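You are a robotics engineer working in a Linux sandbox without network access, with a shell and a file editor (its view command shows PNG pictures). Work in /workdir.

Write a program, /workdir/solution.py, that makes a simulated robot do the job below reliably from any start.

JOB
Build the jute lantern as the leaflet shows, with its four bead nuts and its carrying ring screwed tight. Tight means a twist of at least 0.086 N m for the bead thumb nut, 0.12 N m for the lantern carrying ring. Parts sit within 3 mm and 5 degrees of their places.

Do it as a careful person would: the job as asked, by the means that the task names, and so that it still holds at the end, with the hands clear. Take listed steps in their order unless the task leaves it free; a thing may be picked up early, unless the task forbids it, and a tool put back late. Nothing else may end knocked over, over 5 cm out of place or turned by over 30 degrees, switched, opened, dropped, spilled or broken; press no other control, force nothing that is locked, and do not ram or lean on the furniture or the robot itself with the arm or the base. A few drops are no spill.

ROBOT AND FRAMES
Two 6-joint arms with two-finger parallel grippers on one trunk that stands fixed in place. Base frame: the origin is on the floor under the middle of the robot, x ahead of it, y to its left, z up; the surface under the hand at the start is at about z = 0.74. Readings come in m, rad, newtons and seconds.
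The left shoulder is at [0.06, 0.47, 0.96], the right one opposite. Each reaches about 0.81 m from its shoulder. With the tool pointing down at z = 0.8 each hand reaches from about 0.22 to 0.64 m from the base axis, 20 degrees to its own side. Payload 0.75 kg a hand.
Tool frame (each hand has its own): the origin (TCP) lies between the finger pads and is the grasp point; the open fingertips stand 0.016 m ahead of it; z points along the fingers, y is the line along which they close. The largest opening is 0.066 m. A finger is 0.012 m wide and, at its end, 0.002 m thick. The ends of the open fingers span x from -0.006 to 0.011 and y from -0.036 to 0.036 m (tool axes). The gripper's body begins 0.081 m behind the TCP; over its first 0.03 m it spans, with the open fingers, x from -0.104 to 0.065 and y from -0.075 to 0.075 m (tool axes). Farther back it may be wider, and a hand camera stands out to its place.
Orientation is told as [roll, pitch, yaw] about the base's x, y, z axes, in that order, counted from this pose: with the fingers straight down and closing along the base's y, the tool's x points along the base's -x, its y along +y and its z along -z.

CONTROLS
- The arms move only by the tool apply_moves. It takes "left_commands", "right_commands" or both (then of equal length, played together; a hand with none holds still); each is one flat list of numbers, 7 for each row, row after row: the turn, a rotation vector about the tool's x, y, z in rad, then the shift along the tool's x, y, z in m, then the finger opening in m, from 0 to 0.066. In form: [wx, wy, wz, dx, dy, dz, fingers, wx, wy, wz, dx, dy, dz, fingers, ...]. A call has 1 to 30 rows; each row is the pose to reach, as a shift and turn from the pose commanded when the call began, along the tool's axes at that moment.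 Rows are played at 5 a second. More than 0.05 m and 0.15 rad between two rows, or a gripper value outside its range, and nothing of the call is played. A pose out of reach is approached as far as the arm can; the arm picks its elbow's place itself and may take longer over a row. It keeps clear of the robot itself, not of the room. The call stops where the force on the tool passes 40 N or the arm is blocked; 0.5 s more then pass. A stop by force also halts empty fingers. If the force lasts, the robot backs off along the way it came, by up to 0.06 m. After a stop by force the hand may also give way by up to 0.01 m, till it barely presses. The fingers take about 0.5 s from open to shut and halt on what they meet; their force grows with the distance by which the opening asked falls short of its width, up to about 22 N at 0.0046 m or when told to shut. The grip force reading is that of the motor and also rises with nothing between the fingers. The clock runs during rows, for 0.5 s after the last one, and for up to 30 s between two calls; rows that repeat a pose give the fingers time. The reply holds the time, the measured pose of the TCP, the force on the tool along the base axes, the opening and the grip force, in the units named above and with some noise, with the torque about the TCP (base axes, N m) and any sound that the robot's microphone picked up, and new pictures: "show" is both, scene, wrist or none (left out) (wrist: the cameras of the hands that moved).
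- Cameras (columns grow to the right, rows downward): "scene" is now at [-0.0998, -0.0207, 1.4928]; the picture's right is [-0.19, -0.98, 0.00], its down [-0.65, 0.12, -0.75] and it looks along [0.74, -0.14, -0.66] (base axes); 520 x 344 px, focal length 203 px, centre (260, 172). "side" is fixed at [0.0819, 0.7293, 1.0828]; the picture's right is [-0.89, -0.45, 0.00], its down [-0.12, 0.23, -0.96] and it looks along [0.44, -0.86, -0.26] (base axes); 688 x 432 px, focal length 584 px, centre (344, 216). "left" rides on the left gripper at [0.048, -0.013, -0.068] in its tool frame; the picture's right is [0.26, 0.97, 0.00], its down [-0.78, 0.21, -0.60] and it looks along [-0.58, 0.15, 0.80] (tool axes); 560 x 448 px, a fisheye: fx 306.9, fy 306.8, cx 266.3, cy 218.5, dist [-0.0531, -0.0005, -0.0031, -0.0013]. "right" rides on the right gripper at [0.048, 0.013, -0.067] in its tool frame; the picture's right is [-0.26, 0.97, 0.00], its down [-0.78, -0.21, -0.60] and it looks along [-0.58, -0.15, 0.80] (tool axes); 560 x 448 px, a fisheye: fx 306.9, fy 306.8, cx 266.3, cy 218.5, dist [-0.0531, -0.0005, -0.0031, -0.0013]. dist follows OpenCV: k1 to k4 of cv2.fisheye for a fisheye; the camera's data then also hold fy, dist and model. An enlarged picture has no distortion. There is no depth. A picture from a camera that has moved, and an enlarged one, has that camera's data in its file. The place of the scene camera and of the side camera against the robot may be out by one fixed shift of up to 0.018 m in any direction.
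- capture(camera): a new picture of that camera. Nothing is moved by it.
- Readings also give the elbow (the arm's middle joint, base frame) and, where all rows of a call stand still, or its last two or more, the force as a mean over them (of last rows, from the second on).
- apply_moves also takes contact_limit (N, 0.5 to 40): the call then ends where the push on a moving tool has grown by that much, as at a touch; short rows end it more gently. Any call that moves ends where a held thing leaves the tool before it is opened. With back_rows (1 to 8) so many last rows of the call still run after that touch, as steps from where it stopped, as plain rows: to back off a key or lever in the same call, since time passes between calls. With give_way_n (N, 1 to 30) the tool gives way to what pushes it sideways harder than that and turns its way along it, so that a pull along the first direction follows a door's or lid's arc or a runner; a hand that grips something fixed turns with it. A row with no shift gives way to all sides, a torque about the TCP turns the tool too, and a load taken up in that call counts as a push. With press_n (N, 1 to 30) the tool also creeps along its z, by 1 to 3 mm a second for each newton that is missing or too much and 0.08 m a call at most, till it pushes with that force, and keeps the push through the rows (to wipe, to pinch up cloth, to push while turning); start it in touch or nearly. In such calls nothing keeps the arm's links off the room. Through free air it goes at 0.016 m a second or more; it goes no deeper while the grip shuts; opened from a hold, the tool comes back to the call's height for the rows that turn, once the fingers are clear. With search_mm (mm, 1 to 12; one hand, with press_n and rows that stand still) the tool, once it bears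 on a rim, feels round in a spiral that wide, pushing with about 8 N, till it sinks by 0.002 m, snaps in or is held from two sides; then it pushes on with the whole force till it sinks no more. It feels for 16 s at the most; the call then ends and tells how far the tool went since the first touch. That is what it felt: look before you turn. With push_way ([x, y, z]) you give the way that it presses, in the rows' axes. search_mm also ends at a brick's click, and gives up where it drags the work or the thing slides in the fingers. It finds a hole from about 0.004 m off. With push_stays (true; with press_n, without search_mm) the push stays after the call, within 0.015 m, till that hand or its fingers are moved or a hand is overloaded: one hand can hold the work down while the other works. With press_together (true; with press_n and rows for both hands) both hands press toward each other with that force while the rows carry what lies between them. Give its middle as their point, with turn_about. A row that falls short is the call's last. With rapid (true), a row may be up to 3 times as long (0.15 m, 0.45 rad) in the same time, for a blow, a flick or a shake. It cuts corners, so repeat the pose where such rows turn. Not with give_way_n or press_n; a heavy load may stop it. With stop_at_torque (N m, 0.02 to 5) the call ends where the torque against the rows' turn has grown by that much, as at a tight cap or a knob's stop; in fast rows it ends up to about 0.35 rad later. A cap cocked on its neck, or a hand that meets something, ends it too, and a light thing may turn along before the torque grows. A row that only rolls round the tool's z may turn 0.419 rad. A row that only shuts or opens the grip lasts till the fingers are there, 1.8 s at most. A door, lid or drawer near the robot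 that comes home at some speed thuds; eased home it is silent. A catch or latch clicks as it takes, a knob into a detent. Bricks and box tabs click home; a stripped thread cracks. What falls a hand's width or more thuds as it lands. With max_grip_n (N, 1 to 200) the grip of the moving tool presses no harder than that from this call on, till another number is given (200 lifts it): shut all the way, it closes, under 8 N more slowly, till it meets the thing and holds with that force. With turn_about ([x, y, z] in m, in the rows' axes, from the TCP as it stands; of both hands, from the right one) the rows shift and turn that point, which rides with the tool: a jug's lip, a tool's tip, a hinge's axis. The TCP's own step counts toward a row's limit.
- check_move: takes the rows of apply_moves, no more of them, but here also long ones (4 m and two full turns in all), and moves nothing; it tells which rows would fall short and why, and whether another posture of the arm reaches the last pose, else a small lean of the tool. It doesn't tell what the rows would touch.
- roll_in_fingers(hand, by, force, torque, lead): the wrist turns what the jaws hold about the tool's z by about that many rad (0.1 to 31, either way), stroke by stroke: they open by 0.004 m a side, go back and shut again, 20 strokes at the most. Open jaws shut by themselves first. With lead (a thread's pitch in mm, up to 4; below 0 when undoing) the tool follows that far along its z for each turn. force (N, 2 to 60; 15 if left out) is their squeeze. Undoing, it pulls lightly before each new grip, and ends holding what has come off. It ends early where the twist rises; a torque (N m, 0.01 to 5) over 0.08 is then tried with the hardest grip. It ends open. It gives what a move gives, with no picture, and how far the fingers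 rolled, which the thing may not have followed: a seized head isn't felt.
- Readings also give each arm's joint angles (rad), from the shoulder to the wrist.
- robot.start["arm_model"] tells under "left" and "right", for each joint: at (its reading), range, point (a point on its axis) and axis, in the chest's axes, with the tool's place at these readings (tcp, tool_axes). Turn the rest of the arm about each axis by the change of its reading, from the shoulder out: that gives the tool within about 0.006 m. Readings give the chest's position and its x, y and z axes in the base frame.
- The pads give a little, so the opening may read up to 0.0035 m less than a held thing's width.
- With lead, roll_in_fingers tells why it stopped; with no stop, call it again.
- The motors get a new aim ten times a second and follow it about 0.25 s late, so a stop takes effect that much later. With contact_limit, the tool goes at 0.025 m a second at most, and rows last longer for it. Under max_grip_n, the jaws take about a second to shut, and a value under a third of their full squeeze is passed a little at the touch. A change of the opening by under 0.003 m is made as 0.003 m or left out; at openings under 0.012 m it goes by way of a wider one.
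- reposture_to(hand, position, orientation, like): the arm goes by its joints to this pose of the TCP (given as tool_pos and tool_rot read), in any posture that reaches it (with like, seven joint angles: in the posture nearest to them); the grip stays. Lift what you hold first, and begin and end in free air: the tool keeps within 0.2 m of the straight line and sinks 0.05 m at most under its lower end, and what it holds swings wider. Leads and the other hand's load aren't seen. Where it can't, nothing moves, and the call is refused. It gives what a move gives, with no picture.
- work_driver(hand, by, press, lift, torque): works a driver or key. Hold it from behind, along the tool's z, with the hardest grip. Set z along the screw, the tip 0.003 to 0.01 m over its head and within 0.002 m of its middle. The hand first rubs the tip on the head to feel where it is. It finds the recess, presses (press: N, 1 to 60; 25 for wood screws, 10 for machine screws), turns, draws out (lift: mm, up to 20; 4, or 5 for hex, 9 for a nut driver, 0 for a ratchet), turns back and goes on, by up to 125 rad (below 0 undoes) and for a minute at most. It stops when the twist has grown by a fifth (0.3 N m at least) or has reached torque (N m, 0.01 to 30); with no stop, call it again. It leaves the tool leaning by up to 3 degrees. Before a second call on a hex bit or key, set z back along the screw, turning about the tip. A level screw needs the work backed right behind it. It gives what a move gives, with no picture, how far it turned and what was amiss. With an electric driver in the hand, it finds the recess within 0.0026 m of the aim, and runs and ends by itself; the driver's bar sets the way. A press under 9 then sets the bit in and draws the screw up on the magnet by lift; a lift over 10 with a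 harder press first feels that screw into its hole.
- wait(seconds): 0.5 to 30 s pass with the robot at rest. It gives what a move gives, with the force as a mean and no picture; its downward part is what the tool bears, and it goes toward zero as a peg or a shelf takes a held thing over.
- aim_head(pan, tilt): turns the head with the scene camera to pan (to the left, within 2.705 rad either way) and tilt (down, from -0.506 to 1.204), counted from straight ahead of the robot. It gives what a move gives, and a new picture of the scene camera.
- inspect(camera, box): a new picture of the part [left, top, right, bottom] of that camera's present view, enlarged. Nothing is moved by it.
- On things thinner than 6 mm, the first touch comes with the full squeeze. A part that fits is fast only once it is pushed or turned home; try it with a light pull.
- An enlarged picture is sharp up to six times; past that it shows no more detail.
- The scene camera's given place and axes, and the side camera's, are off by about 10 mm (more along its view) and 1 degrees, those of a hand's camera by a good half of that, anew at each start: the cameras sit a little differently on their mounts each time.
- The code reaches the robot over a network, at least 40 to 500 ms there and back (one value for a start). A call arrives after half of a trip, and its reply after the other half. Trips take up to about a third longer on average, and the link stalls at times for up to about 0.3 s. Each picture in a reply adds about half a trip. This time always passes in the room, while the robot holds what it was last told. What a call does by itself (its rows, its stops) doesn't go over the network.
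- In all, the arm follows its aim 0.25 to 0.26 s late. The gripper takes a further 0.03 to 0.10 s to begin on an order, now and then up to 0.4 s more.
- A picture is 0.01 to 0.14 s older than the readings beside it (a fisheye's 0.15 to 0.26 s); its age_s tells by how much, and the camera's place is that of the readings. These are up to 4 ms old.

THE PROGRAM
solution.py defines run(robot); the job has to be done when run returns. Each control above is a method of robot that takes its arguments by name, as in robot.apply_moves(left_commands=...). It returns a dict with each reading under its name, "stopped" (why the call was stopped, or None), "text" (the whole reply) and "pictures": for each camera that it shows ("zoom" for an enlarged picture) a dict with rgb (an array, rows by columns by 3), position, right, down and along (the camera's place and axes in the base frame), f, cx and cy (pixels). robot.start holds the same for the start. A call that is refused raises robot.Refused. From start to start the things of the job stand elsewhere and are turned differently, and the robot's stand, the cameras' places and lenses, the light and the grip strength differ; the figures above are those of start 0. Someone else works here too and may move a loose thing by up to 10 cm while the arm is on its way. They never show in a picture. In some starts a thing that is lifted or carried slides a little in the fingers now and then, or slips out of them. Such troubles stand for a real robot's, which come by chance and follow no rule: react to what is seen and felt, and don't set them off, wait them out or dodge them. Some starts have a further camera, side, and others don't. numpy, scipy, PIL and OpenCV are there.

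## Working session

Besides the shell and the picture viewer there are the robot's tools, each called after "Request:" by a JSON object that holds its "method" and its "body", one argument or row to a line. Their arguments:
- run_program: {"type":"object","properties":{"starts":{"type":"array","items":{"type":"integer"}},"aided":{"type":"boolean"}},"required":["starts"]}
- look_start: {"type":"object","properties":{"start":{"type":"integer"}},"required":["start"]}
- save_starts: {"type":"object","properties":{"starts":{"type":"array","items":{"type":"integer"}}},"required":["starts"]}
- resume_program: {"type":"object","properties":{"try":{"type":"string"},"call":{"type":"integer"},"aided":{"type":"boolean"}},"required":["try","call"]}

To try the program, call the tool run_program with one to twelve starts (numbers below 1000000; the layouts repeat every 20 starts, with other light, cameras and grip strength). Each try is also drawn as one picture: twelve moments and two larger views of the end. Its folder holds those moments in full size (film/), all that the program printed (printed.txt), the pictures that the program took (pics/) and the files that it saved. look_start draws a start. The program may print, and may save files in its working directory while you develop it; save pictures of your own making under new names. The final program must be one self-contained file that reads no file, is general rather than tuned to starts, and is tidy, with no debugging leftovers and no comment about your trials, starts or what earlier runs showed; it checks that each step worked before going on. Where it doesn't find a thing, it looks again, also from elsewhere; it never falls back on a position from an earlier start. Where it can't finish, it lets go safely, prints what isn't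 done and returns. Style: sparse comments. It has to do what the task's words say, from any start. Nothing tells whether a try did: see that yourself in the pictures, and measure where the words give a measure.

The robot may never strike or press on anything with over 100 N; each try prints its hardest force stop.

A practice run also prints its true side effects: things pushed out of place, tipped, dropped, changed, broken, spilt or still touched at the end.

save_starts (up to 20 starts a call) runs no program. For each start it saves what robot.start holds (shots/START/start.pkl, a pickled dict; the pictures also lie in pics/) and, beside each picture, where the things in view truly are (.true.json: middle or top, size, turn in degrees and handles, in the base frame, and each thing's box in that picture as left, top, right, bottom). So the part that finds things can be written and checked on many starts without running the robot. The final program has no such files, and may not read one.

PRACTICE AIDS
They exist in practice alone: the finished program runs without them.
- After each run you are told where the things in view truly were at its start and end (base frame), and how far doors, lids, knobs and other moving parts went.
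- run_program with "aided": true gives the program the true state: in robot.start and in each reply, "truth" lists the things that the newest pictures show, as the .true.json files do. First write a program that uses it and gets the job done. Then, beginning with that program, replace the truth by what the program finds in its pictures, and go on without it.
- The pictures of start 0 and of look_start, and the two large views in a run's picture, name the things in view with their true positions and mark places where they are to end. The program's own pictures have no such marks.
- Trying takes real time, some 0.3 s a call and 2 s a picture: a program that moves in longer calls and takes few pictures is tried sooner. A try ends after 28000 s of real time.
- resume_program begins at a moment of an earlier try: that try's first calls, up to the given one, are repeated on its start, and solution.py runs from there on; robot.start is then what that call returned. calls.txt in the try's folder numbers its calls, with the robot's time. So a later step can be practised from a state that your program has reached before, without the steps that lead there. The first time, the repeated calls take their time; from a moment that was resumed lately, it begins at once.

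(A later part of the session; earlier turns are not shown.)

```bash
cd /workdir; cat src/h_hands.py
```

```text
# ---------------------------------------------------------------- basic skills

LIFT = 0.036
# The parts that give in a grip, and the squeeze to hold them with.
SOFT = dict(roof=7, ring=12)
ROUND = ('socket', 'candle')


class Place:
    """Where a kind of part belongs on its anchor.

    On its way in it can catch at the mouths, and from the drops it slides home by itself: both are heights over that place.
    """

    def __init__(self, kind, anchor, point, mouths, yaw=0.0, label=None, guides=(), slack=1.3, drops=()):
        self.kind, self.anchor, self.label, self.guides = kind, anchor, label, list(guides)
        self.search, self.turned = 0.45 * MM, 0.0
        self.turns, self.drops = TURNS['nut' if kind == 'ring' else kind], vec(0, *drops) * MM
        self.offset, self.mouths, self.slack = at(*vec(*point) * MM, yaw), [mouth * MM for mouth in mouths], slack * MM

    @property
    def T(self):
        return self.anchor.T @ self.offset

    def miss(self, part):
        """How far the part is off sideways, how high it stands, and by how much it leans."""
        local = inv(self.T) @ part.T
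        return norm(local[:2, 3]), local[2, 3], lean_of(local)

    def yaw(self, part):
        return yaw_of(inv(self.T) @ part.T)

    def rise(self, part):
        """How high the part's highest side stands over its seat."""
        _, height, lean = self.miss(part)
        return height + max(lean - 0.7 * DEG, 0) * part.shape.width

    def has_entered(self, part):
        aside, height, lean = self.miss(part)
        return aside < 12 * MM and height < self.mouths[0] + 2 * MM and lean < 12 * DEG

    def turn_of(self, part):
        """That one of the part's equal turns which it is nearest to."""
        return min(self.turns, key=lambda T: abs(yaw_of(inv(self.T @ T) @ part.T)))

    def confine(self, part):
        """A part that is well into its place has only its play to be off sideways."""
        gain = part.cov[:, 3:5] @ np.linalg.inv(part.cov[3:5, 3:5] + np.eye(2) * (0.7 * MM) ** 2)
        part.T, part.cov = nudged(part.T, gain @ (self.T[:2, 3] - part.p[:2])), part.cov - gain @ part.cov[3:5]

    def settle(self, part):
        """Takes the part to rest flat on its seat."""
        local = inv(self.T) @ part.T
        part.T = self.T @ at(*local[:2, 3], 0, yaw_of(local))


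class Worker(Cell):
    def __init__(self, robot):
        super().__init__(robot)
        self.grips = make_grips(self.shapes)

    def tune(self, arm):
        """Learns the arm's errors from a few looks at the base."""
        target, good = vec(-0.02, -0.03 * arm.side, 0.03), 0
        for n, (heading, rise) in enumerate([(35, 50), (5, 30), (85, 35), (45, 70), (50, 22), (20, 45), (70, 55), (30, 35)]):
            def wish(h, r, far):
                return 4 * wrap(h - heading * DEG * arm.side) ** 2 + 6 * (r - rise * DEG) ** 2 + 4 * far

            q = self.viewpoint(arm, target, 0.05, wish, self.landmarks, near=0.33 if n == 0 else 0.2)
            if q is None:
                continue
            self.travel(arm, q, (0.05, 0.016, OPEN, 0.03)[n % 4])
            self.look([arm], spots=[(target, 0.1)])
            good += self.quality > 0.45
            if good < 2 and self.quality < 0.45:
                good = 0
                arm.start_afresh()
            if n < 3 or np.trace(arm.mount.cov[3:, 3:]) > (2 * MM) ** 2:
                self.find_mount(arm)
            if good == 5:
                return
        if good < 3:
            raise Trouble(f'the {arm.name} hand camera does not make out the base')

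    def adjust(self, arm, goal, point, tolerance, tries=5):
        """Trims the hand until the point that it carries (given where it is to be) is within tolerance across."""
        local = carry(inv(goal), point)
        for _ in range(tries):
            hand = arm.hand()
            miss, askew = point - carry(hand, local), norm(twist_between(hand, goal)[:3])
            if norm(miss[:2]) < tolerance and abs(miss[2]) < tolerance + MM and askew < 0.8 * DEG:
                return
            arm.slide(goal if askew > 0.5 * DEG else shifted(hand, miss))

    def spot(self, part):
        return carry(part.T, part.shape.middle), 1.15 * part.shape.radius + 4 * MM

    def holder(self, part):
        return next((arm for arm in self.arms if arm.held is part), None)

    def check_hold(self, arm, eyes, spots, also=(), inside=None):
        """Measures how the held part sits; between flat pads it can slide two ways and pivot."""
        part, hand = arm.held, arm.hand()
        if not self.has_load(arm):
            raise Trouble(f'the {part.name} has left the {arm.name} hand')
        if part.name == 'post' and arm.hold.width - arm.opening > 5.5 * MM:
            arm.grip = arm.grip @ at(0, 0, 0, np.arctan2(arm.grip[1, 1], arm.grip[1, 0]))
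            part.T, part.shown, arm.hold.width = hand @ arm.grip, 0, 2 * DIM['post'] * MM
            raise Trouble('the post has rolled from its edges on to its faces')
        self.squash(arm)
        x, y, z = hand[:3, :3].T
        ways = vec([*y, *np.cross(y, part.p - carry(hand, TIP))], [0, 0, 0, *x], [0, 0, 0, *z]).T * [2.5 * DEG, 2.5 * MM, 2.5 * MM]
        for wide in (1, 16):
            part.cov = wide * (ways @ ways.T + spread(0.8, 0.8, 0.6, 0.6))
            if inside and wide == 1:
                inside.confine(part)
            for body in also:
                body.cov = spread(0.2, 1, 0.4, 0.3)
            (share, count), *_ = self.look(eyes, [part, *also], spots, starts=16 * int(np.sqrt(wide)))
            if share > 0.5:
                return
        if share < 0.3 and count > 8:
            raise Trouble(f'the {part.name} is not in the {arm.name} hand as it should be')

    def squash(self, arm):
        if arm.held.name in SOFT:
            note('squash', state(self, arm))
            factor = min((arm.opening + 0.7 * MM) / arm.hold.width, 1)
            arm.held.shape = self.shapes[arm.held.name].squashed(arm.grip[1, :3], factor)

    def has_load(self, arm):
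        return arm.opening > 0.45 * arm.hold.width

    def reach(self, arm, part, grip):
        """Brings the open fingers round the part."""
        was, T = part.T, part.T @ grip.T
        self.travel(arm, arm.solve(shifted(T, T[:3, :3] @ grip.out)), grip.gap())
        part.cov = spread(1, 3, 2.5, 1.2)
        (share, count), = self.look([arm], [part], [self.spot(part)])
        change = twist_between(was, part.T)
        if share < 0.3 or count < 10 or norm(change[3:]) > 8 * MM or norm(change[:3]) > 10 * DEG:
            part.shown = 0
            raise Trouble(f'the {part.name} is not where it was')
        T, arm.hold = part.T @ grip.T, grip
        near = shifted(T, T[:3, :3] @ (grip.out - 0.018 * unit(grip.out)))
        arm.slide(near)
        self.adjust(arm, near, carry(near, TIP), 1.0 * MM, 3)
        arm.slide(T, 0.005, free=False)
        self.adjust(arm, T, carry(T, TIP), 1.2 * MM, 2)

    def pick(self, arm, part, grip, T, rise):
        """Takes the part, which lies at T, from the bench or from the other hand."""
        giver, part.T = self.holder(part), T
        if giver:
            giver.take(part)
        else:
            self.park(self.other(arm))
        self.reach(arm, part, grip)
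        arm.set_gap(0, rest=1, max_grip_n=SOFT.get(part.name, 200))
        note('grip', part.name, arm.opening / MM, grip.width / MM, twist_between(part.T @ grip.T, arm.hand()) / U)
        if not -2 * MM < grip.width - arm.opening < (10 if part.name in SOFT else 4) * MM:
            raise Trouble(f'the grip missed the {part.name}')
        arm.take(part)
        arm.grip[1, 3] = inv(grip.T)[1, 3]
        if giver:
            self.let_go(giver)
            self.park(giver)
        elif rise:
            arm.slide(shifted(arm.hand(), UP * rise), 0.006, rest=3, partly=True)
        self.squash(arm)
        part.cov = spread(2.5, 2.5, 1.5, 1.5)
        self.look([arm], [part], [self.spot(part)])

    def let_go(self, arm):
        """Opens as wide as there is room for, and backs off until the fingers are clear."""
        hand, grip = arm.hand(), arm.hold
        out = hand[:3, :3] @ grip.out
        q = arm.solve(shifted(hand, np.outer([0, 0.5, 1], out)))
        things = self.obstacles(arm, [part for part in self.parts if norm(part.p - carry(hand, inv(grip.T)[:3, 3])) < 8 * MM])
        roomy = [share for share in (2, 1.5, 1, 0.75) if clearance(arm.hull(q, grip.gap(share)), things, 0.01).min() > 3 * MM]
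        arm.play([arm.q], free=False)
        if arm.held:
            arm.held.shape, arm.held = self.shapes[arm.held.name], None
        arm.set_gap(grip.gap(max(roomy, default=0.5)), max_grip_n=200)
        arm.hold = None
        arm.slide(shifted(hand, out), 0.007, rest=3, partly=True)

    def watch(self, arm, point, radius, skip):
        """Brings the idle hand's camera to see the point across the working hand's line of sight."""
        helper, way = self.other(arm), point - arm.camera().p

        def wish(heading, rise, far):
            return 1.2 * np.cos(heading - np.arctan2(way[1], way[0])) ** 2 + 4 * far + 1.5 * (rise - 0.55) ** 2

        q = self.viewpoint(helper, point, radius, wish, skip, near=0.19, also=[arm.held.p + 9 * MM * circle(12)])
        if q is None:
            return [arm, self.head]
        self.travel(helper, q)
        return [arm, helper, self.head]

    def bring(self, arm, T, tolerance):
        self.adjust(arm, T @ inv(arm.grip), T[:3, 3], tolerance)

    def lower(self, arm, T):
        arm.slide(T @ inv(arm.grip), 0.003, free=False, rest=3)

    def has_room(self, arm, T):
        q = arm.solve(T @ inv(arm.grip))[None]
        return leeway(q)[0] > -0.025 and clearance(arm.hull(q, arm.opening), self.obstacles(arm), 0.01)[0] > -2 * MM

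    def insert(self, arm, place, goal):
        """Lowers the held part to its place in short steps, pecking at each mouth and wherever else it catches."""
        part, top, goal, axis = arm.held, place.mouths[0], inv(place.T) @ goal, arm.grip[:3, 2]
        drop, goal[2, 3] = goal[2, 3], 0
        floor, bias = drop if drop > MM else -3 * MM, 0 * UP
        misses, due, guided, inside = 0, np.inf, False, False
        radius = max(0.03, 1.1 * norm(part.shape.corners[:, :2], axis=1).max())

        def over(height, misses=0):
            aside = bias + (0.45 * MM if inside else place.search) * np.sqrt(misses // 2) * rot_z(2.4 * misses)[:, 0]
            return shifted(place.T @ goal @ at(0, 0, 0, 0.4 * MM / part.shape.width * (0, 1, -1)[misses % 3]), aside + UP * height)

        if not place.has_entered(part):
            self.park(self.other(arm))
            self.travel(arm, arm.solve(over(top + 0.014) @ inv(arm.grip)))
        if self.tipped():
            self.find_base()
        eyes = self.watch(arm, over(top)[:3, 3], 0.7 * radius, [part, self.base, *place.guides])
        for _ in range(50):
            spot = over(0)[:3, 3] + UP * np.clip(part.p[2] - over(0)[2, 3] - 5 * MM, 0, top)
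            watching = ([arm], [], ()) if guided else (eyes, [(spot, radius)], place.guides)
            self.check_hold(arm, *watching, inside and place)
            height = place.miss(part)[1]
            note('insert', part.name, 'h', height / MM, 'due', due / MM, 'misses', misses, twist_between(over(height), part.T)[:5] / U[:5], arm.moment)
            if height < place.slack + drop:
                return
            if part.name in ROUND and norm(arm.grip[:3, 2] - axis) > 1.5 * DEG and not self.has_room(arm, over(drop)):
                raise Trouble(f'the {part.name} has tilted in the hand')
            height = place.rise(part)
            mouth = max([m for m in place.mouths if m < height + 2 * MM], default=0)
            if height > due and arm.has_crept():
                continue
            if height > due:
                misses, mouth = misses + 1, max(mouth, height)
                if misses > 14:
                    break
                self.jostled()
                bias = np.clip(bias + (place.T[:3, 3] - part.p) * vec(0.5, 0.5, 0) * inside, -1.5 * MM, 1.5 * MM)
                arm.slide(over(mouth + 4 * MM) @ inv(arm.grip), 0.004)
            elif due < np.inf and not guided:
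                misses = 0
            inside = mouth < top - 2 * MM
            if height > mouth + 20 * MM or not mouth:
                aim = max(height - 26 * MM, mouth + 4 * MM if mouth else floor)
                due, guided = aim + 6 * MM if aim > 0 else place.slack, aim > max(mouth, drop) + 16 * MM
                self.lower(arm, over(aim))
            else:
                self.bring(arm, over(mouth + 2.5 * MM, misses), 0.5 * MM)
                due, guided = max(mouth - 2 * MM, place.slack), False
                self.lower(arm, over(max(mouth - 6 * MM, floor), misses))
        place.search = min(place.search + 0.4 * MM, 1.3 * MM)
        raise Trouble(f'the {part.name} does not go in')

    def set_down(self, arm, T):
        part = arm.held
        self.park(self.other(arm))
        self.travel(arm, arm.solve(shifted(T, UP * 0.018) @ inv(arm.grip)))
        self.check_hold(arm, [arm, self.head], [self.spot(part)])
        self.bring(arm, shifted(T, UP * 0.005), 2 * MM)
        self.lower(arm, shifted(T, -UP * 0.003))
        if part.p[2] > T[2, 3] + 4 * MM:
            raise Trouble(f'something lies under the {part.name}')
        self.let_go(arm)
        part.T, part.cov = T, spread(1, 3, 2.5, 0.5)
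        self.look([arm], [part], [self.spot(part)])

    def slot_in(self, slot, arm, T):
        self.insert(arm, slot, T)
        self.let_go(arm)

    def hand_over(self, giver, T, grip, turn_by):
        part = giver.held
        self.park(self.other(giver))
        self.travel(giver, giver.solve(T @ inv(giver.grip)))
        self.check_hold(giver, [giver], [self.spot(part)])
        self.pick(self.other(giver), part, grip, part.T @ turn_by, 0)

    def arc(self, arm, part, T):
        """The best sweep of this hand round the part at T: its cost, the arm, the grip and the first and last heading."""
        things, headings = self.obstacles(arm, [part], False), np.arange(180, -540, -4) * DEG
        best = np.inf, arm, None, 0, 0
        for grip in self.grips['turn ' + part.name]:
            poses = T @ frame(rot_z(headings[:90])) @ grip.T
            q = arm.solve(poses)
            fine = (leeway(q) > 0.03) & (np.abs(q - np.roll(q, 1, 0)).max(1) < 0.2)
            fine &= leeway(arm.solve(shifted(poses, poses[:, :3, :3] @ grip.out))) > 0
            if fine.any():
                fine[fine] = clearance(arm.hull(q[fine], grip.gap()), things, 0.01) > 2 * MM
            for start, end in np.flatnonzero(np.diff(np.r_[0, fine, fine, 0].astype(int))).reshape(-1, 2):
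                spare = max(end - start - 54, 0) // 2
                high, low = headings[start + spare], headings[end - spare - 1]
                if high - low > 0.3:
                    best = min(best, (grip.cost + 2 / (high - low), arm, grip, high, low), key=first)
        return best
```

```bash
cd /workdir; cat src/i_find.py
```

```text
# ---------------------------------------------------------------- finding things

class Finder(Worker):
    def __init__(self, robot):
        super().__init__(robot)
        self.surveys, self.overviews, self.last_seen = [], [], {}

    def find_kit(self):
        """Finds the teal mat in the head camera and measures the base on it."""
        for pan in (0, 0.5, -0.5, 1.0, -1.0):
            picture = self.robot.aim_head(pan=pan, tilt=0.86)['pictures']['scene']
            kit = mat_pose(picture)
            if kit is None:
                continue
            middle = kit[:3, 3] - picture['position']
            picture = self.robot.aim_head(pan=float(np.arctan2(middle[1], middle[0])), tilt=0.86)['pictures']['scene']
            if self.settle_on(picture, mat_pose(picture)):
                return
        raise Trouble('the mat with the kit is nowhere in sight')

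    def settle_on(self, picture, kit):
        if kit is None:
            return False
        self.stand_at(inv(kit))
        camera = Body('scene', inv(kit) @ given_pose(picture), cov=spread(0.6, 0.6, 9, 9))
        self.lock_on(View(picture, camera))
        self.head.saw(camera)
        self.look([self.head], spots=[(vec(0, y, 0.03), 0.13) for y in (-0.28, 0, 0.28)])
        self.stand_at(self.head.pose.T @ inv(given_pose(picture)))
        return self.quality > 0.4

    def overview(self):
        self.look([self.head], spots=[(vec(-0.06, y, 0.02), 0.23) for y in (-0.24, 0.24)])
        return self.views

    def find_leaflet(self, views):
        """Finds the leaflet's white lower edge on the table behind the mat."""
        best = 0.5
        for yaw in np.arange(-16, 17) * DEG:
            points = np.c_[tuple(grid(np.arange(0.13, 0.27, 0.003), np.arange(-0.35, 0.35, 0.005), [-9 * MM]))] @ rot_z(yaw).T
            white = 0
            for view in views:
                tone = tones(view.sample(points))
                white = np.maximum(white, (tone[:, 0] > -0.6) & (np.abs(tone[:, 1:]).max(1) < 0.15))
            white = white.reshape(-1, 140).astype(np.float32)
            edge = cv2.blur(white[3:] * (1 - white[:-3]), (85, 1), borderType=cv2.BORDER_CONSTANT)
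            if edge.max() > best:
                best, self.leaflet.T = edge.max(), at(*points[140 * 3 + edge.argmax(), :2], 0, yaw)

    def loose(self, kind=None):
        held = [arm.held for arm in self.arms]
        return [part for part in self.parts if part not in self.built + held and kind in (None, part.name)]

    def missing(self):
        return [kind for kind, count in KIT.items() if sum(part.name == kind for part in self.parts) < count]

    def survey(self, eye, views):
        """Forgets the loose parts that the views show gone or show better, and takes in the missing ones that they show."""
        self.surveys = [Survey(view, self.bench, self.things()[1:]) for view in views]
        for part in self.loose():
            others = [thing for thing in self.things()[1:] if thing is not part]
            shown, filled = max(survey.match(part, survey.open(others))[2:] for survey in self.surveys)
            if shown > 0.5 and (filled < 0.5 or part.shown < min(shown - 0.1, 0.7)):
                note('GONE', part.name, part.p / MM, shown, filled)
                self.forget(part)
        for kind in self.missing():
            while kind in self.missing() and self.discover(kind, eye):
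                pass

    def scan(self):
        for arm in self.arms:
            self.park(arm)
        if self.tipped():
            self.find_base()
        self.survey(self.head, self.overview())
        self.overviews = self.surveys

    def forget(self, part):
        self.parts.remove(part)
        self.last_seen[part.name] = part.p

    def discover(self, kind, eye):
        shape, things = self.shapes[kind], self.things()[1:]
        spots = [([(survey.match(Body(kind, T, shape), survey.open(things))[0], T)], survey)
                 for holder in HOLDERS.get(kind, []) for T in [at(*vec(*holder) * MM)] for survey in self.surveys]
        if max([poses[0][0] for poses, _ in spots], default=0) < 0.45:
            spots += [(poses, survey) for survey in self.surveys for poses in survey.search(kind, shape, things)]
        least = 0.45 if kind == 'ring' else 0.36
        for poses, survey in sorted(spots, key=lambda spot: -max(map(first, spot[0])))[:3]:
            trials = [Body(kind, T, shape) for rating, T in poses if rating > max(least, 0.7 * max(map(first, poses)))]
            if not trials:
                break
            views = eye.close_up(survey.view.camera, *self.spot(trials[0])) or [survey.view]
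            share, part = max([(self.study(trial, views, 3), trial) for trial in trials], key=first)
            rating, _, part.shown, _ = survey.match(part, survey.open(things))
            note('FOUND', kind, share, rating, part.shown, pose_text(part.T))
            apart = clearance(np.insert(carry(part.T, shape.corners), 3, 0, 1), [self.base, *self.built], MM) > -5 * MM
            if share > 0.45 and rating > least and apart:
                if kind == 'panel':
                    part.label = 'rosette' if self.redness(part, views[0]) > 0.1 else 'lattice'
                self.parts.append(part)
                return True
        return False

    def hover(self, point, radius, skip):
        """Brings a hand's camera over the point if there is room, and returns the cameras that see it."""
        for arm in sorted(self.arms, key=lambda arm: norm(arm.frames(HOME)[0][:3, 3] - point)):
            self.park(self.other(arm))
            q = self.viewpoint(arm, point, radius, lambda heading, rise, far: 2 * (rise - 1.15) ** 2 + 3 * far, skip, near=0.19)
            if q is not None:
                self.travel(arm, q, OPEN)
                return [arm, self.head]
        return [self.head]

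    def peer(self, point, radius, skip=()):
        """Surveys the surroundings of the point with a hand's camera; returns each camera's closest view."""
        eyes = self.hover(point, radius, skip)
        if len(eyes) == 1:
            return []
        self.look(eyes, spots=[(point, 1.6 * radius)])
        self.survey(eyes[0], self.views[:1])
        return list({view.camera: view for view in self.views}.values())

    def hunt(self, wanted):
        """Looks into what the head camera cannot see, until wanted() is true."""
        points = np.c_[tuple(grid(np.arange(-0.21, 0.22, 0.02), np.arange(-0.48, 0.49, 0.02), [0.01]))]
        unseen = clearance(np.c_[points, 0 * points[:, 0]][:, None], self.things()[1:], 0.02) > 0.01
        off_mat = norm(points - np.clip(points, (-0.19, -0.39, 0), (0.13, 0.39, 1)), axis=1)
        hope = np.exp(-off_mat / 0.04) + sum(2 * np.exp(-norm(points - p, axis=1) / 0.07) for p in self.last_seen.values())
        nearby = np.exp(-np.sum((points[:, None] - points) ** 2, -1) / 0.04 ** 2)
        for _ in range(14):
            for survey in self.surveys:
                unseen &= ~survey.bare(points, self.things()[1:])
            if wanted() or not unseen.any():
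                break
            k = np.argmax(nearby @ (unseen * hope) * unseen)
            unseen &= nearby[k] < 0.5
            note('HUNT', points[k] / MM, self.missing())
            self.peer(points[k], 0.03)

    def examine(self, part):
        """Finds the part anew from close by, and returns it as two cameras see it."""
        middle = carry(part.T, part.shape.middle)
        if part.name not in HOLDERS:
            part.shown = 0
        views = self.peer(middle, part.shape.radius, [part])
        for found in self.loose(part.name):
            if norm(carry(found.T, part.shape.middle) - middle) < max(part.shape.radius, 0.015):
                if views:
                    self.study(found, views, 3)
                note('EXAMINED', found.name, pose_text(found.T))
                return found
        # Glare may hide a part's colours and still leave its outline.
        if part.name not in self.missing() or self.study(part, views, 3) < 0.5:
            raise Trouble(f'the {part.name} is not where it was')
        note('KEPT', part.name, pose_text(part.T))
        self.parts.append(part)
        return part

    def study(self, part, views, doubt):
        """Tries the ways in which the part may be turned and keeps the one that the views bear out best."""
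        things, shape = [thing for thing in self.things() if thing is not part], part.shape
        middle, ray = carry(part.T, shape.middle), unit(part.p - views[0].camera.p)
        uneven = np.ptp(ground(1.4 * carry(part.T, shape.corners) - 0.4 * middle)) > 0 and (ground(middle) < 0 or part.name in ('ring', 'nut'))
        level = lean_of(part.T) < 0.1 and not uneven and part.name != 'nut'
        surveys = [Survey(view, self.bench, things[1:] + [part]) for view in views if part.name == 'ring']
        trials, candle = [], part.name == 'candle'
        for aspect in [EYE, turn(np.pi * part.T[2, :3])] if candle else ASPECTS.get(part.name, [EYE]):
            R = part.T[:3, :3] @ aspect
            rise = carry(resting(shape, R, middle) - resting(shape, part.T[:3, :3], middle), shape.middle)[2]
            trial = Body(part.name, frame(R, middle - R @ shape.middle + ray * rise / min(ray[2], -0.3)), shape)
            trial.cov = spread(1 if level else 12 if uneven or part.name == 'nut' else 3, 8, doubt, 0.7)
            trial.cov[3:, 3:] += np.outer(ray, ray) * ((7 if uneven else 0.5) * MM) ** 2
            share, _ = fit(views, things + [trial], [trial], [trial], starts=32, rounds=5, spacing=4)[trial]
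            looks = [survey.match(trial, survey.open(things[1:]))[0] for survey in surveys]
            looks = looks or [(flame_shown if candle else hollows_shown)(view, trial, things) for view in views]
            afloat = abs(trial.p[2] - resting(shape, trial.T[:3, :3], middle)[2, 3]) * (part.name == 'nut' and not uneven)
            trials.append((share + 0.7 * np.mean(looks) - afloat / (20 * MM), share, trial))
        _, share, best = max(trials, key=first)
        part.T, part.cov = best.T, best.cov
        return share

    def likeliest(self, part, poses, cov, enough=1.0):
        """Fits the part to the last views from one pose after another and keeps the best; returns the share of it found."""
        trials = []
        for part.T in poses:
            part.cov = cov
            trials.append((fit(self.views, self.things(), [part], [part], starts=36, rounds=6)[part][0], part.T))
            if trials[-1][0] > enough:
                break
        share, part.T = max(trials, key=first)
        note('   likeliest', part.name, [round(trial[0], 2) for trial in trials], pose_text(part.T))
        return share

    def redness(self, part, view):
        points = np.c_[tuple(grid([0], np.linspace(-20, 20, 15), np.linspace(30, 70, 15)))] * MM
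        return np.mean(tones(view.sample(carry(part.T, points)))[:, 1] > 0.55)


def hollows_shown(view, part, things):
    """How well the dark spots on the part agree with its holes and grooves (a correlation)."""
    corners = view.project(carry(part.T, part.shape.corners))
    pixels = np.c_[tuple(grid(*np.linspace(corners.min(0), corners.max(0), 80).T))]
    _, owner, paint, rise = cast(view.camera.p, view.rays(pixels), [part] + things)
    own = (owner == 0) & view.lens.shows(pixels) & ((rise > 0.7) | (part.name != 'post'))
    hollow = np.isin(paint[own], [PAINT['hollow'], PAINT['bore']])
    if not 3 < hollow.sum() < len(hollow):
        return 0
    dark = -tones(cv2.remap(view.rgb, pixels[None, own].astype(np.float32), None, cv2.INTER_LINEAR))[0, :, 0]
    return np.corrcoef(hollow, np.maximum(dark, np.median(dark)))[0, 1]


def flame_shown(view, candle, things):
    """Above zero where orange shows at the flame's place, below zero where it should and does not."""
    points = carry(candle.T, np.outer(np.linspace(43, 53, 8) * MM, UP))
    _, owner, paint, _ = cast(view.camera.p, unit(points - view.camera.p), [candle] + things)
    return np.mean(((owner == 0) & (paint == PAINT['brass'])) * ((tones(view.sample(points))[:, 2] > 0.55) - 0.4))


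def mat_pose(picture):
    """The kit's frame in the robot's, roughly, from the teal that the picture shows at the height of the table."""
    view = View(picture, Body('scene', given_pose(picture)))
    tone = tones(view.level(1))
    teal = (tone[..., 1] < -0.17) & (tone[..., 2] < -0.03)
    points = view.on_level(np.argwhere(teal)[:, ::-1], 0.75)
    cells = ((points[:, :2] + 1) / 0.01).astype(int)
    near = np.all((cells >= 0) & (cells < 200), axis=1)
    plan = np.zeros((200, 200), np.uint8)
    plan[tuple(cells[near].T)] = 1
    _, labels = cv2.connectedComponents(cv2.dilate(cv2.morphologyEx(plan, cv2.MORPH_OPEN, np.ones((2, 2))), np.ones((7, 7))))
    labels = labels[tuple(cells[near].T)]
    if np.count_nonzero(labels) < 500:
        return None
    points = points[near][labels == np.bincount(labels[labels > 0]).argmax()]
    yaws = np.arange(-45, 45, 0.5) * DEG
    ends = np.percentile(points @ rot_z(yaws), [0.2, 99.8], axis=1)
    k = np.prod((ends[1] - ends[0])[:, :2], axis=1).argmin()
    return frame(rot_z(yaws[k])) @ at(*(ends[:, k].mean(0) - vec(DIM['mat_x0'] + DIM['mat_x1'], 0, 0) * MM / 2))
```

```bash
sleep 100; cat /tmp/m1.txt /tmp/m2.txt | cut -c1-220; cd /workdir; cat dev/mock.py | head -120
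```

```text
1 3206s cpu50 | soc: picL4.5 tip6w50@10 setL4.2 picR2.8 tip10w6@15 insR2.7 | can: picR3.6 tip32w38@21 insR3.5 | pos: picL2.7 tip93w28@49 insL2.7 | pos: picR1.3 tip91w20@56 insR1.0 | pos: picR0.4 tip64w20@42 insR0.4 | pos
17 2671s cpu25 | soc: picL1.4 tip10w50@5 insL1.3 | can: picR0.8 tip21w38@8 insR0.8 | pos: picL0.3 tip78w20@28 insL0.2 | pos: picR0.3 tip78w20@28 insR0.3 | pos: picL0.1 tip62w20@7 insL0.1 | pos: picR0.1 tip62w20@7 insR0.1
"""Kinematic dry run of the whole job: python3 dev/mock.py [-v] [-kinds] layouts"""
exec(open('/workdir/dev/harness.py').read())
VERB='-v' in sys.argv
RINGS={1:(-140,-374,-7,-51),5:(-63,-352,-13,-54),6:(-188,-287,49,-27),7:(-145,-289,-31,-46),8:(-69,-411,-9,56),11:(128,-436,-3,57),13:(-71,-278,-13,-54),14:(39,-359,-2,56),15:(-112,-392,-57,-3),9:(30,-345,-2,56)}
OUT=[]
def note(*a):
    if VERB and a[0] not in('insert','shut','   turn','STROKE','grip'): log(*a)
    if a[0]=='PLAN': OUT.append(f'{a[3]and a[3][:3]}{a[4]and a[4][0].upper()}{a[2]:.1f}')
    if a[0]=='TROUBLE': OUT.append(f'!!{a[1]}')
    if a[0]=='ARC': OUT.append(f'arc{a[2][0].upper()}{a[4]-a[5]:.0f}@{a[3]:.0f}')
state=lambda *a:''
class Fake:
    class Refused(Exception): pass
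    def __init__(s,n): s.start=pickle.load(open(f'/workdir/shots/{n%20}/start.pkl','rb')); s.T={}; s.gap=dict(left=OPEN,right=OPEN); s.low=1
    def reply(s,stopped=None):
        r=dict(stopped=stopped)
        for k,T in s.T.items(): r.update({k+'_tool_pos':T[:3,3],k+'_tool_rot':Rotation.from_matrix(T[:3,:3]@TOOL_DOWN).as_euler('xyz'),k+'_finger_gap':s.gap[k],k+'_moment':[0,0,0]})
        return r
    def reposture_to(s,hand,position,orientation,like):
        s.T[hand]=frame(Rotation.from_euler('xyz',orientation).as_matrix()@TOOL_DOWN,position); return s.reply()
    def apply_moves(s,left_commands=None,right_commands=None,**o):
        k='left' if left_commands else 'right'; rows=np.reshape(left_commands or right_commands,(-1,7)); arm=[a for a in s.w.arms if a.name==k][0]
        assert len(rows)<=30 and rows[:,6].min()>=0 and rows[:,6].max()<=OPEN+1e-9
        P=s.T[k]@frame(turn(rows[:,:3]),rows[:,3:6]); STATE['t']+=.2*len(rows)+.9; STATE['calls']+=1
        if 'stop_at_torque' in o and s.place.turned>6: return s.reply('stopped; now the measured')
        s.T[k]=P[-1]; s.gap[k]=max(rows[-1,6],arm.hold.width-MM if arm.hold else 0)
        q=joints_at(arm.side,P); skip=[p for p in s.w.parts if arm.hold and norm(carry(p.T,p.shape.middle)-arm.hand()[:3,3])<.07 and p.name==s.place.kind]
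        s.low=min(s.low,clearance(arm.hull(q,np.maximum(rows[:,6],s.gap[k])),s.w.obstacles(arm,skip),.01).min())
        return s.reply()
Arm.trail=lambda self,q,way:np.zeros(6)
def look(self,eyes,subjects=(),*a,**k):
    STATE['t']+=1.5; self.quality=1; return [(1,100)]*len(subjects)
Cell.look=look
Finder.scan=lambda self:[self.park(a) for a in self.arms]
Finder.survey=lambda *a:None
def likeliest(self,part,poses,cov,enough=1):
    part.T=poses[0]; return 1
Finder.likeliest=likeliest
def examine(self,part):
    self.views=[]; self.peer(*self.spot(part),[part]); return part
Finder.examine=examine
_insert=Worker.insert
def insert(self,arm,place,goal):
    part=arm.held; _insert(self,arm,place,goal); part.T=place.T@place.turn_of(part); arm.take(part)
Worker.insert=insert
_pick=Worker.pick
def pick(self,arm,part,grip,T,rise):
    if part.name in('plate','roof','socket','candle','panel','post') or grip.width>.027 and part.name=='post': OUT.append(f'tip{carry(grip.T,TIP)[2]/MM:.0f}w{grip.width/MM:.0f}@{np.arccos(-grip.T[2,2])/DEG:.0f}')
    _pick(self,arm,part,grip,T,rise)
Worker.pick=pick
Survey.bare=lambda s,p,t:np.ones(len(p),bool)
def setup(n):
    R=Fake(n); w=Builder(R); R.w=w; w.stand_at(at(*-trueB(n))); w.parts=true_parts(w,n); w.overviews=[Survey.__new__(Survey)]
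    for p in w.parts:
        if p.name!='panel': p.label=None
    x,y,a,b=RINGS.get(n%20) or list(RINGS.values())[n%10]; Rr=rot_z(np.arctan2(b,a)+np.pi/2)@RING_LYING; sh=w.shapes['ring']
    w.parts.append(Body('ring',resting(sh,Rr,vec(x,y,0)*MM+Rr@sh.middle),sh))
    if n%20==15: P(w,'candle')[0].T=frame(shortest_turn(UP,unit(vec(56.95,-5.94,0))),vec(154.6,-294.9,9.2)*MM); w.leaflet.T=at(.191,-.033,0,2*DEG)
    for a in w.arms: a.sync(HOME)
    return w,R
if __name__=='__main__':
  only=[a[2:] for a in sys.argv if a.startswith('--')]
  for n in [int(a) for a in sys.argv[1:] if a.isdigit()]:
    w,R=setup(n); t0=time.process_time(); STATE['t']=0; line=[]
    for place in w.places():
        R.place=place; OUT.clear(); R.low=1; t=STATE['t']
        try:
            if only and place.kind not in only: raise Trouble('skip')
            w.persist=lambda step,place:step(place,1)
            w.fit_in(place)
        except Trouble as e:
            if str(e)!='skip': OUT.append(f'FAIL({e})')
            w.done.append(place)
            for a in w.arms:
                a.held=a.hold=None; a.sync(HOME)
            if not w.built or w.built[-1].name!=place.kind or norm(w.built[-1].p-place.T[:3,3])>.02:
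                c=w.candidates(place); p=min(c,key=lambda p:norm(p.p-place.T[:3,3])); p.T=shifted(place.T,-UP*THREADS.get(place.kind,[0,0])[1]); w.built.append(p)
        if OUT: line.append(f"{place.kind[:3]}: {' '.join(o for i,o in enumerate(OUT) if not i or o!=OUT[i-1])}"+(f' low{R.low/MM:.1f}' if R.low<.5*MM else '')+(f" {STATE['t']-t:.0f}s" if STATE['t']-t>200 else ''))
    print(n,f"{STATE['t']:.0f}s cpu{time.process_time()-t0:.0f} |",' | '.join(line),flush=True)
```

```bash
cd /workdir; cat /tmp/m1.txt /tmp/m2.txt | fold -w 250; grep -h TROUBLE runs/02[34]_*/log.txt | sed 's/^[^T]*TROUBLE//' | cut -c1-90 | sort | uniq -c | sort -rn | head -30
```

```text
1 3206s cpu50 | soc: picL4.5 tip6w50@10 setL4.2 picR2.8 tip10w6@15 insR2.7 | can: picR3.6 tip32w38@21 insR3.5 | pos: picL2.7 tip93w28@49 insL2.7 | pos: picR1.3 tip91w20@56 insR1.0 | pos: picR0.4 tip64w20@42 insR0.4 | pos: picL1.4 tip62w20@0 setL1.4 p
icR0.2 tip63w20@21 insR0.1 | pan: picR3.6 tip87w5@56 insR3.2 | pan: picL1.6 tip87w5@49 insL1.5 low-1.0 | pan: picR1.8 tip87w5@49 insR1.7 low-1.0 | pan: picL2.2 tip74w5@42 hanL2.1 tip86w5@28 insR0.3 | pla: picL1.2 tip-2w30@42 insL0.4 | nut: picL1.3 in
sL0.4 arcL40@40 542s | nut: picR1.6 insR0.2 arcR100@40 347s | nut: picL1.4 insL0.3 arcL112@40 339s | nut: picR2.5 insR1.7 arcR160@20 306s | roo: picR0.3 tip59w30@35 insR0.2 | rin: picR0.3 insR0.2 arcR92@40 539s
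17 2671s cpu25 | soc: picL1.4 tip10w50@5 insL1.3 | can: picR0.8 tip21w38@8 insR0.8 | pos: picL0.3 tip78w20@28 insL0.2 | pos: picR0.3 tip78w20@28 insR0.3 | pos: picL0.1 tip62w20@7 insL0.1 | pos: picR0.1 tip62w20@7 insR0.1 | pan: picL0.5 tip86w5@35 ins
L0.5 | pan: picR0.1 tip73w5@14 insR0.1 | pan: picL0.1 tip73w5@14 insL0.1 | pan: picR0.1 tip73w5@14 insR0.1 | pla: picL0.4 tip-3w30@0 insL0.1 | nut: picL1.0 insL0.1 arcL144@30 343s | nut: picR1.1 insR0.2 arcR136@30 332s | nut: picL0.7 insL0.1 arcL212@
0 249s | nut: picR0.6 insR0.1 arcR216@0 217s | roo: picR0.1 tip58w30@21 insR0.1 | rin: picR1.3 insR0.7 arcL128@40 535s
     12  Trouble('no hand can bring the ring to its place')
      9  Trouble('the socket is not where it was')
      9  Trouble('the right arm does not reach that far')
      6  Trouble('something lies under the candle')
      3  Trouble('no hand can bring the socket to its place')
      2  Trouble('the nut is not where it was')
      1  Trouble('the socket does not sit in its place')
      1  Trouble('the socket does not go in')
      1  Trouble('the plate does not go in')
      1  Trouble('the grip missed the socket')
      1  Trouble('the grip missed the ring')
      1  Trouble('the grip missed the nut')
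      1  Stopped('the right arm was stopped in row 7 (right hand): the held thing left the tool; t
      1  Stopped('the right arm was stopped in row 2 (right hand): the held thing left the tool; t
      1  Stopped('the left arm was stopped in row 6 (left hand): the held thing left the tool; the
```

```bash
cd /workdir; cat /tmp/m2.txt | fold -w 250; grep -B4 -h "held thing left" runs/02[345]_*/log.txt | cut -c1-160 | head -40; cat /tmp/slides.py | head -30
```

```text
[1177 2118s] shut gap 19.5 F 17.7 f [18.9 11.6  0.4] m [-0.12  0.08  0.12]
[1178 2121s]    turn 4.00 twist -0.23 False gap 19.2 F 19.6 f [-3.5 -4.6  4.3] m [-0.08 -0.11  0.15] lag [  2.05 -22.48  29.91  -4.9  -14.45  21.59]
[1180 2126s] STROKE turns 5.98 height 0.00 tight False felt 0 over 0.00
[1184 2131s] shut gap 19.0 F 17.8 f [8.  5.8 0.4] m [-0.13  0.13  0.13]
[1185 2134s] STOPPED stopped in row 6 (right hand): the held thing left the tool; the commanded pose is now the measured one
--
[1872 3010s] PLAN ring 0.91 pick right
[1875 3017s] look230 q=0.64 r[-0.01  0.   -0.   -0.43 -0.13  0.04] base [-0.88 -0.54 -0.51] 0.1s
[1875 3017s]     ring 0.71/225 p[ 172.65 -338.25    3.42] lean[-40.56 -38.95] yaw131.8 d [ 0.53  0.22  0.3  -0.24  0.61 -1.62]
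[1883 3028s] grip ring 23.30 24.00 [-0.37  0.31  0.11 -0.93 -0.08 -1.25]
[1884 3031s] STOPPED stopped in row 7 (right hand): the held thing left the tool; the commanded pose is now the measured one
[1885 3032s] TROUBLE Stopped('the right arm was stopped in row 7 (right hand): the held thing left the tool; the commanded pose is now the measured one')
--
[79 122s] PLAN socket 4.17 pick left
[82 133s] look16 q=0.80 l[ 0.06 -0.03  0.01  0.29  0.32  0.27] base [-0.    0.24 -0.04] 0.1s
[82 133s]     socket 0.81/388 p[-76.89 280.16  -0.18] lean[-0.59 -0.23] yaw18.0 d [ 0.3   0.02  0.03 -0.37  0.04  0.29]
[89 144s] grip socket 48.40 50.00 [-0.12 -0.39 -0.28 -1.86  0.28  2.07]
[90 146s] STOPPED stopped in row 6 (left hand): the held thing left the tool; the commanded pose is now the measured one
[91 147s] TROUBLE Stopped('the left arm was stopped in row 6 (left hand): the held thing left the tool; the commanded pose is now the measured one')
--
[1854 3051s] EXAMINED ring p[ 141.92 -363.19    5.69] lean[ 44.04 -34.68] yaw49.8
[1854 3051s] PLAN ring 5.38 pick right
[1857 3060s] look229 q=0.79 r[-0.05 -0.02 -0.02 -0.19 -0.44  0.23] base [-0.5   1.21  0.27] 0.1s
[1857 3060s]     ring 0.68/206 p[ 142.56 -364.34    4.38] lean[ 43.57 -35.03] yaw-130.6 d [ 0.55  0.42 -0.61  0.65 -1.15 -1.3 ]
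[1862 3068s] STOPPED stopped in row 2 (right hand): the held thing left the tool; the commanded pose is now the measured one
[1863 3069s] TROUBLE Stopped('the right arm was stopped in row 2 (right hand): the held thing left the tool; the commanded pose is now the measured one')
--
[1514 2412s]     ring 0.77/158 p[  0.5    1.19 186.85] lean[-0.16  0.17] yaw-122.0 d [ 0.02 -0.1   2.89 -0.14 -0.39  0.01]
[1514 2412s] STROKE turns 6.02 height 0.09 tight True felt 1 over 0.00
[1517 2417s] shut gap 38.6 F 16.6 f [-8.9 -6.1  0.4] m [ 0.19 -0.14  0.02]
[1518 2418s]    turn -225.74 twist -0.20 False gap 38.0 F 15.4 f [8.8 7.6 1.4] m [-0.1  0.1  0.2] lag [ -7.14 -50.19  10.42   0.71  -8.87  21.88]
[1519 2420s] STOPPED stopped in row 2 (right hand): the held thing left the tool; the commanded pose is now the measured one
--
[1531 2436s] ARC ring right 0.00 132.00 -84.00
[1534 2438s] look227 q=0.83 r[ 0.01  0.    0.   -0.01  0.01 -0.03] base [-0.11 -0.15 -1.65] 0.2s
[1534 2438s]     ring 0.58/157 p[ -0.12   0.56 186.15] lean[-0.5  -0.15] yaw-128.7 d [ 0.35 -0.44 -1.33  0.03 -1.43 -0.32]
[1539 2446s] shut gap 36.5 F 17.0 f [-8.5 -6.   0.2] m [ 0.19 -0.21 -0.05]
[1540 2448s] STOPPED stopped in row 2 (right hand): the held thing left the tool; the commanded pose is now the measured one
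--
[2582 4166s] look257 q=0.38 r[ 0.   -0.   -0.    0.    0.02  0.01] s[-0.    0.   -0.   -0.02 -0.04 -0.04] base [-1.19 -1.64 -2.75] 0.2s
import re,glob,numpy as np
for f in sorted(glob.glob('runs/02[1345]_*/log.txt')):
    held=None; out=[]
    for l in open(f):
        m=re.match(r'\[(\d+) (\d+)s\] grip (\w+) ',l)
        if m: held=m[3]; k=0; continue
        if 'left the tool' in l and 'STOPPED' in l: out.append(f'OUT:{held}@{l.split()[1]}')
        if re.search(r'PLACED|TROUBLE|STEP|\] insert ',l): held=None
        m=re.match(r'\[(\d+) (\d+)s\]\s+(\w+) (\S+)/\d+ p.* d \[(.*)\]',l)
        if m and m[3]==held:
            d=np.array(m[5].split(),float); k+=1
            if np.linalg.norm(d[3:])>3.5 and float(m[4])>.35 and k<4: out.append(f'{held}#{k}@{m[2]} {np.round(d[3:]).astype(int)} r{np.linalg.norm(d[:3]):.0f}')
    if out: print(f[5:-8],*out,sep=' | ')
```

```bash
cd /workdir; python3 /tmp/slides.py | cut -c1-260; cat /tmp/m2.txt | fold -w 250; grep -n "panel" src/b_shapes.py | head
```

```text
021_start103 | panel#2@905 [ 0  4 -3] r3 | plate#2@1252 [ 1  0 -7] r3
021_start107 | panel#2@1104 [ 0  3 -3] r3 | panel#2@1393 [-2  0 -6] r1 | OUT:plate@1482s]
021_start110 | OUT:None@2082s] | OUT:None@3446s] | OUT:None@3496s]
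021_start113 | panel#2@1223 [ 0  4 -3] r3 | nut#2@1922 [-1  0 -4] r0
021_start115 | candle#3@472 [ 4 -1  0] r1
021_start119 | panel#2@849 [ 1  2 -3] r2
023_start121 | socket#2@162 [-1  1 -5] r1 | post#2@663 [ 2  0 -3] r2 | panel#2@1116 [ 0  0 -5] r0
023_start122 | panel#2@1358 [ 0  7 -6] r3 | panel#2@1407 [ 4  0 -1] r3
023_start123 | panel#2@658 [ 0 -1 -6] r0
023_start128 | post#2@668 [ 4  3 -1] r2 | OUT:None@2134s]
023_start132 | OUT:ring@3031s]
024_start140 | post#2@776 [ 1 -1 -6] r1
024_start141 | OUT:socket@146s]
024_start142 | panel#2@1185 [ 4 -1  0] r3 | OUT:None@3068s]
024_start150 | OUT:None@2420s] | OUT:None@2448s]
024_start155 | candle#1@265 [3 0 2] r1
024_start159 | panel#2@761 [-1  5  0] r3 | panel#2@880 [ 0  3 -3] r2
024_start162 | roof#1@3510 [3 3 0] r3 | OUT:None@4174s]
025_start140 | OUT:plate@717s] | OUT:None@1177s]
025_start141 | plate#3@1323 [ 0  0 -3] r4
025_start154 | post#2@469 [ 5  0 -2] r3 | plate#2@570 [ 0 -2 -4] r2
025_start155 | candle#2@318 [-1 -1  4] r5
025_start161 | post#2@310 [ 0  0 -4] r0 | plate#2@513 [-1  1 -4] r2 | roof#2@589 [ 2  2 -3] r3
025_start170 | OUT:roof@751s]
025_start182 | plate#3@472 [-1  0 -4] r4
15 2954s cpu119 | soc: picL4.1 tip10w50@15 setL4.1 picR2.3 tip10w50@5 insR1.9 | can: picR3.6 tip22w38@108 setR3.4 picR2.9 tip21w38@48 setR2.8 picR0.8 tip21w38@8 insR0.8 | pos: picL1.1 tip91w20@56 insL0.8 | pos: picR0.4 tip78w20@35 insR0.3 | pos: picL
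0.2 tip63w20@28 insL0.2 | pos: picR0.1 tip62w20@7 insR0.1 | pan: picR0.7 tip86w5@42 insR0.7 | pan: picL0.5 tip86w5@35 insL0.5 | pan: picL0.6 tip86w5@35 insL0.5 | pan: picR0.1 tip73w5@14 insR0.1 | pla: picL0.9 tip-3w30@28 insL0.2 | nut: picR1.1 insR0.
3 arcR84@40 379s | nut: picR1.1 insR0.2 arcR132@30 323s | nut: picL1.0 insL0.1 arcR132@30 326s | nut: picR0.7 insR0.1 arcR216@0 241s | roo: picR0.1 tip58w30@21 insR0.1 | rin: picR1.3 insR1.1 arcR124@40 538s
124:HOLDERS = dict(panel=[(x, y, 2) for x in (-20, 80) for y in (-335, 335)], post=[(-130, y, 0) for y in (-200, -135, 135, 200)],
135:    for x, y, _ in HOLDERS['panel']:
187:def make_panel(d):
298:              panel=make_panel, plate=make_plate, nut=make_nut, roof=make_roof, ring=make_ring)
```

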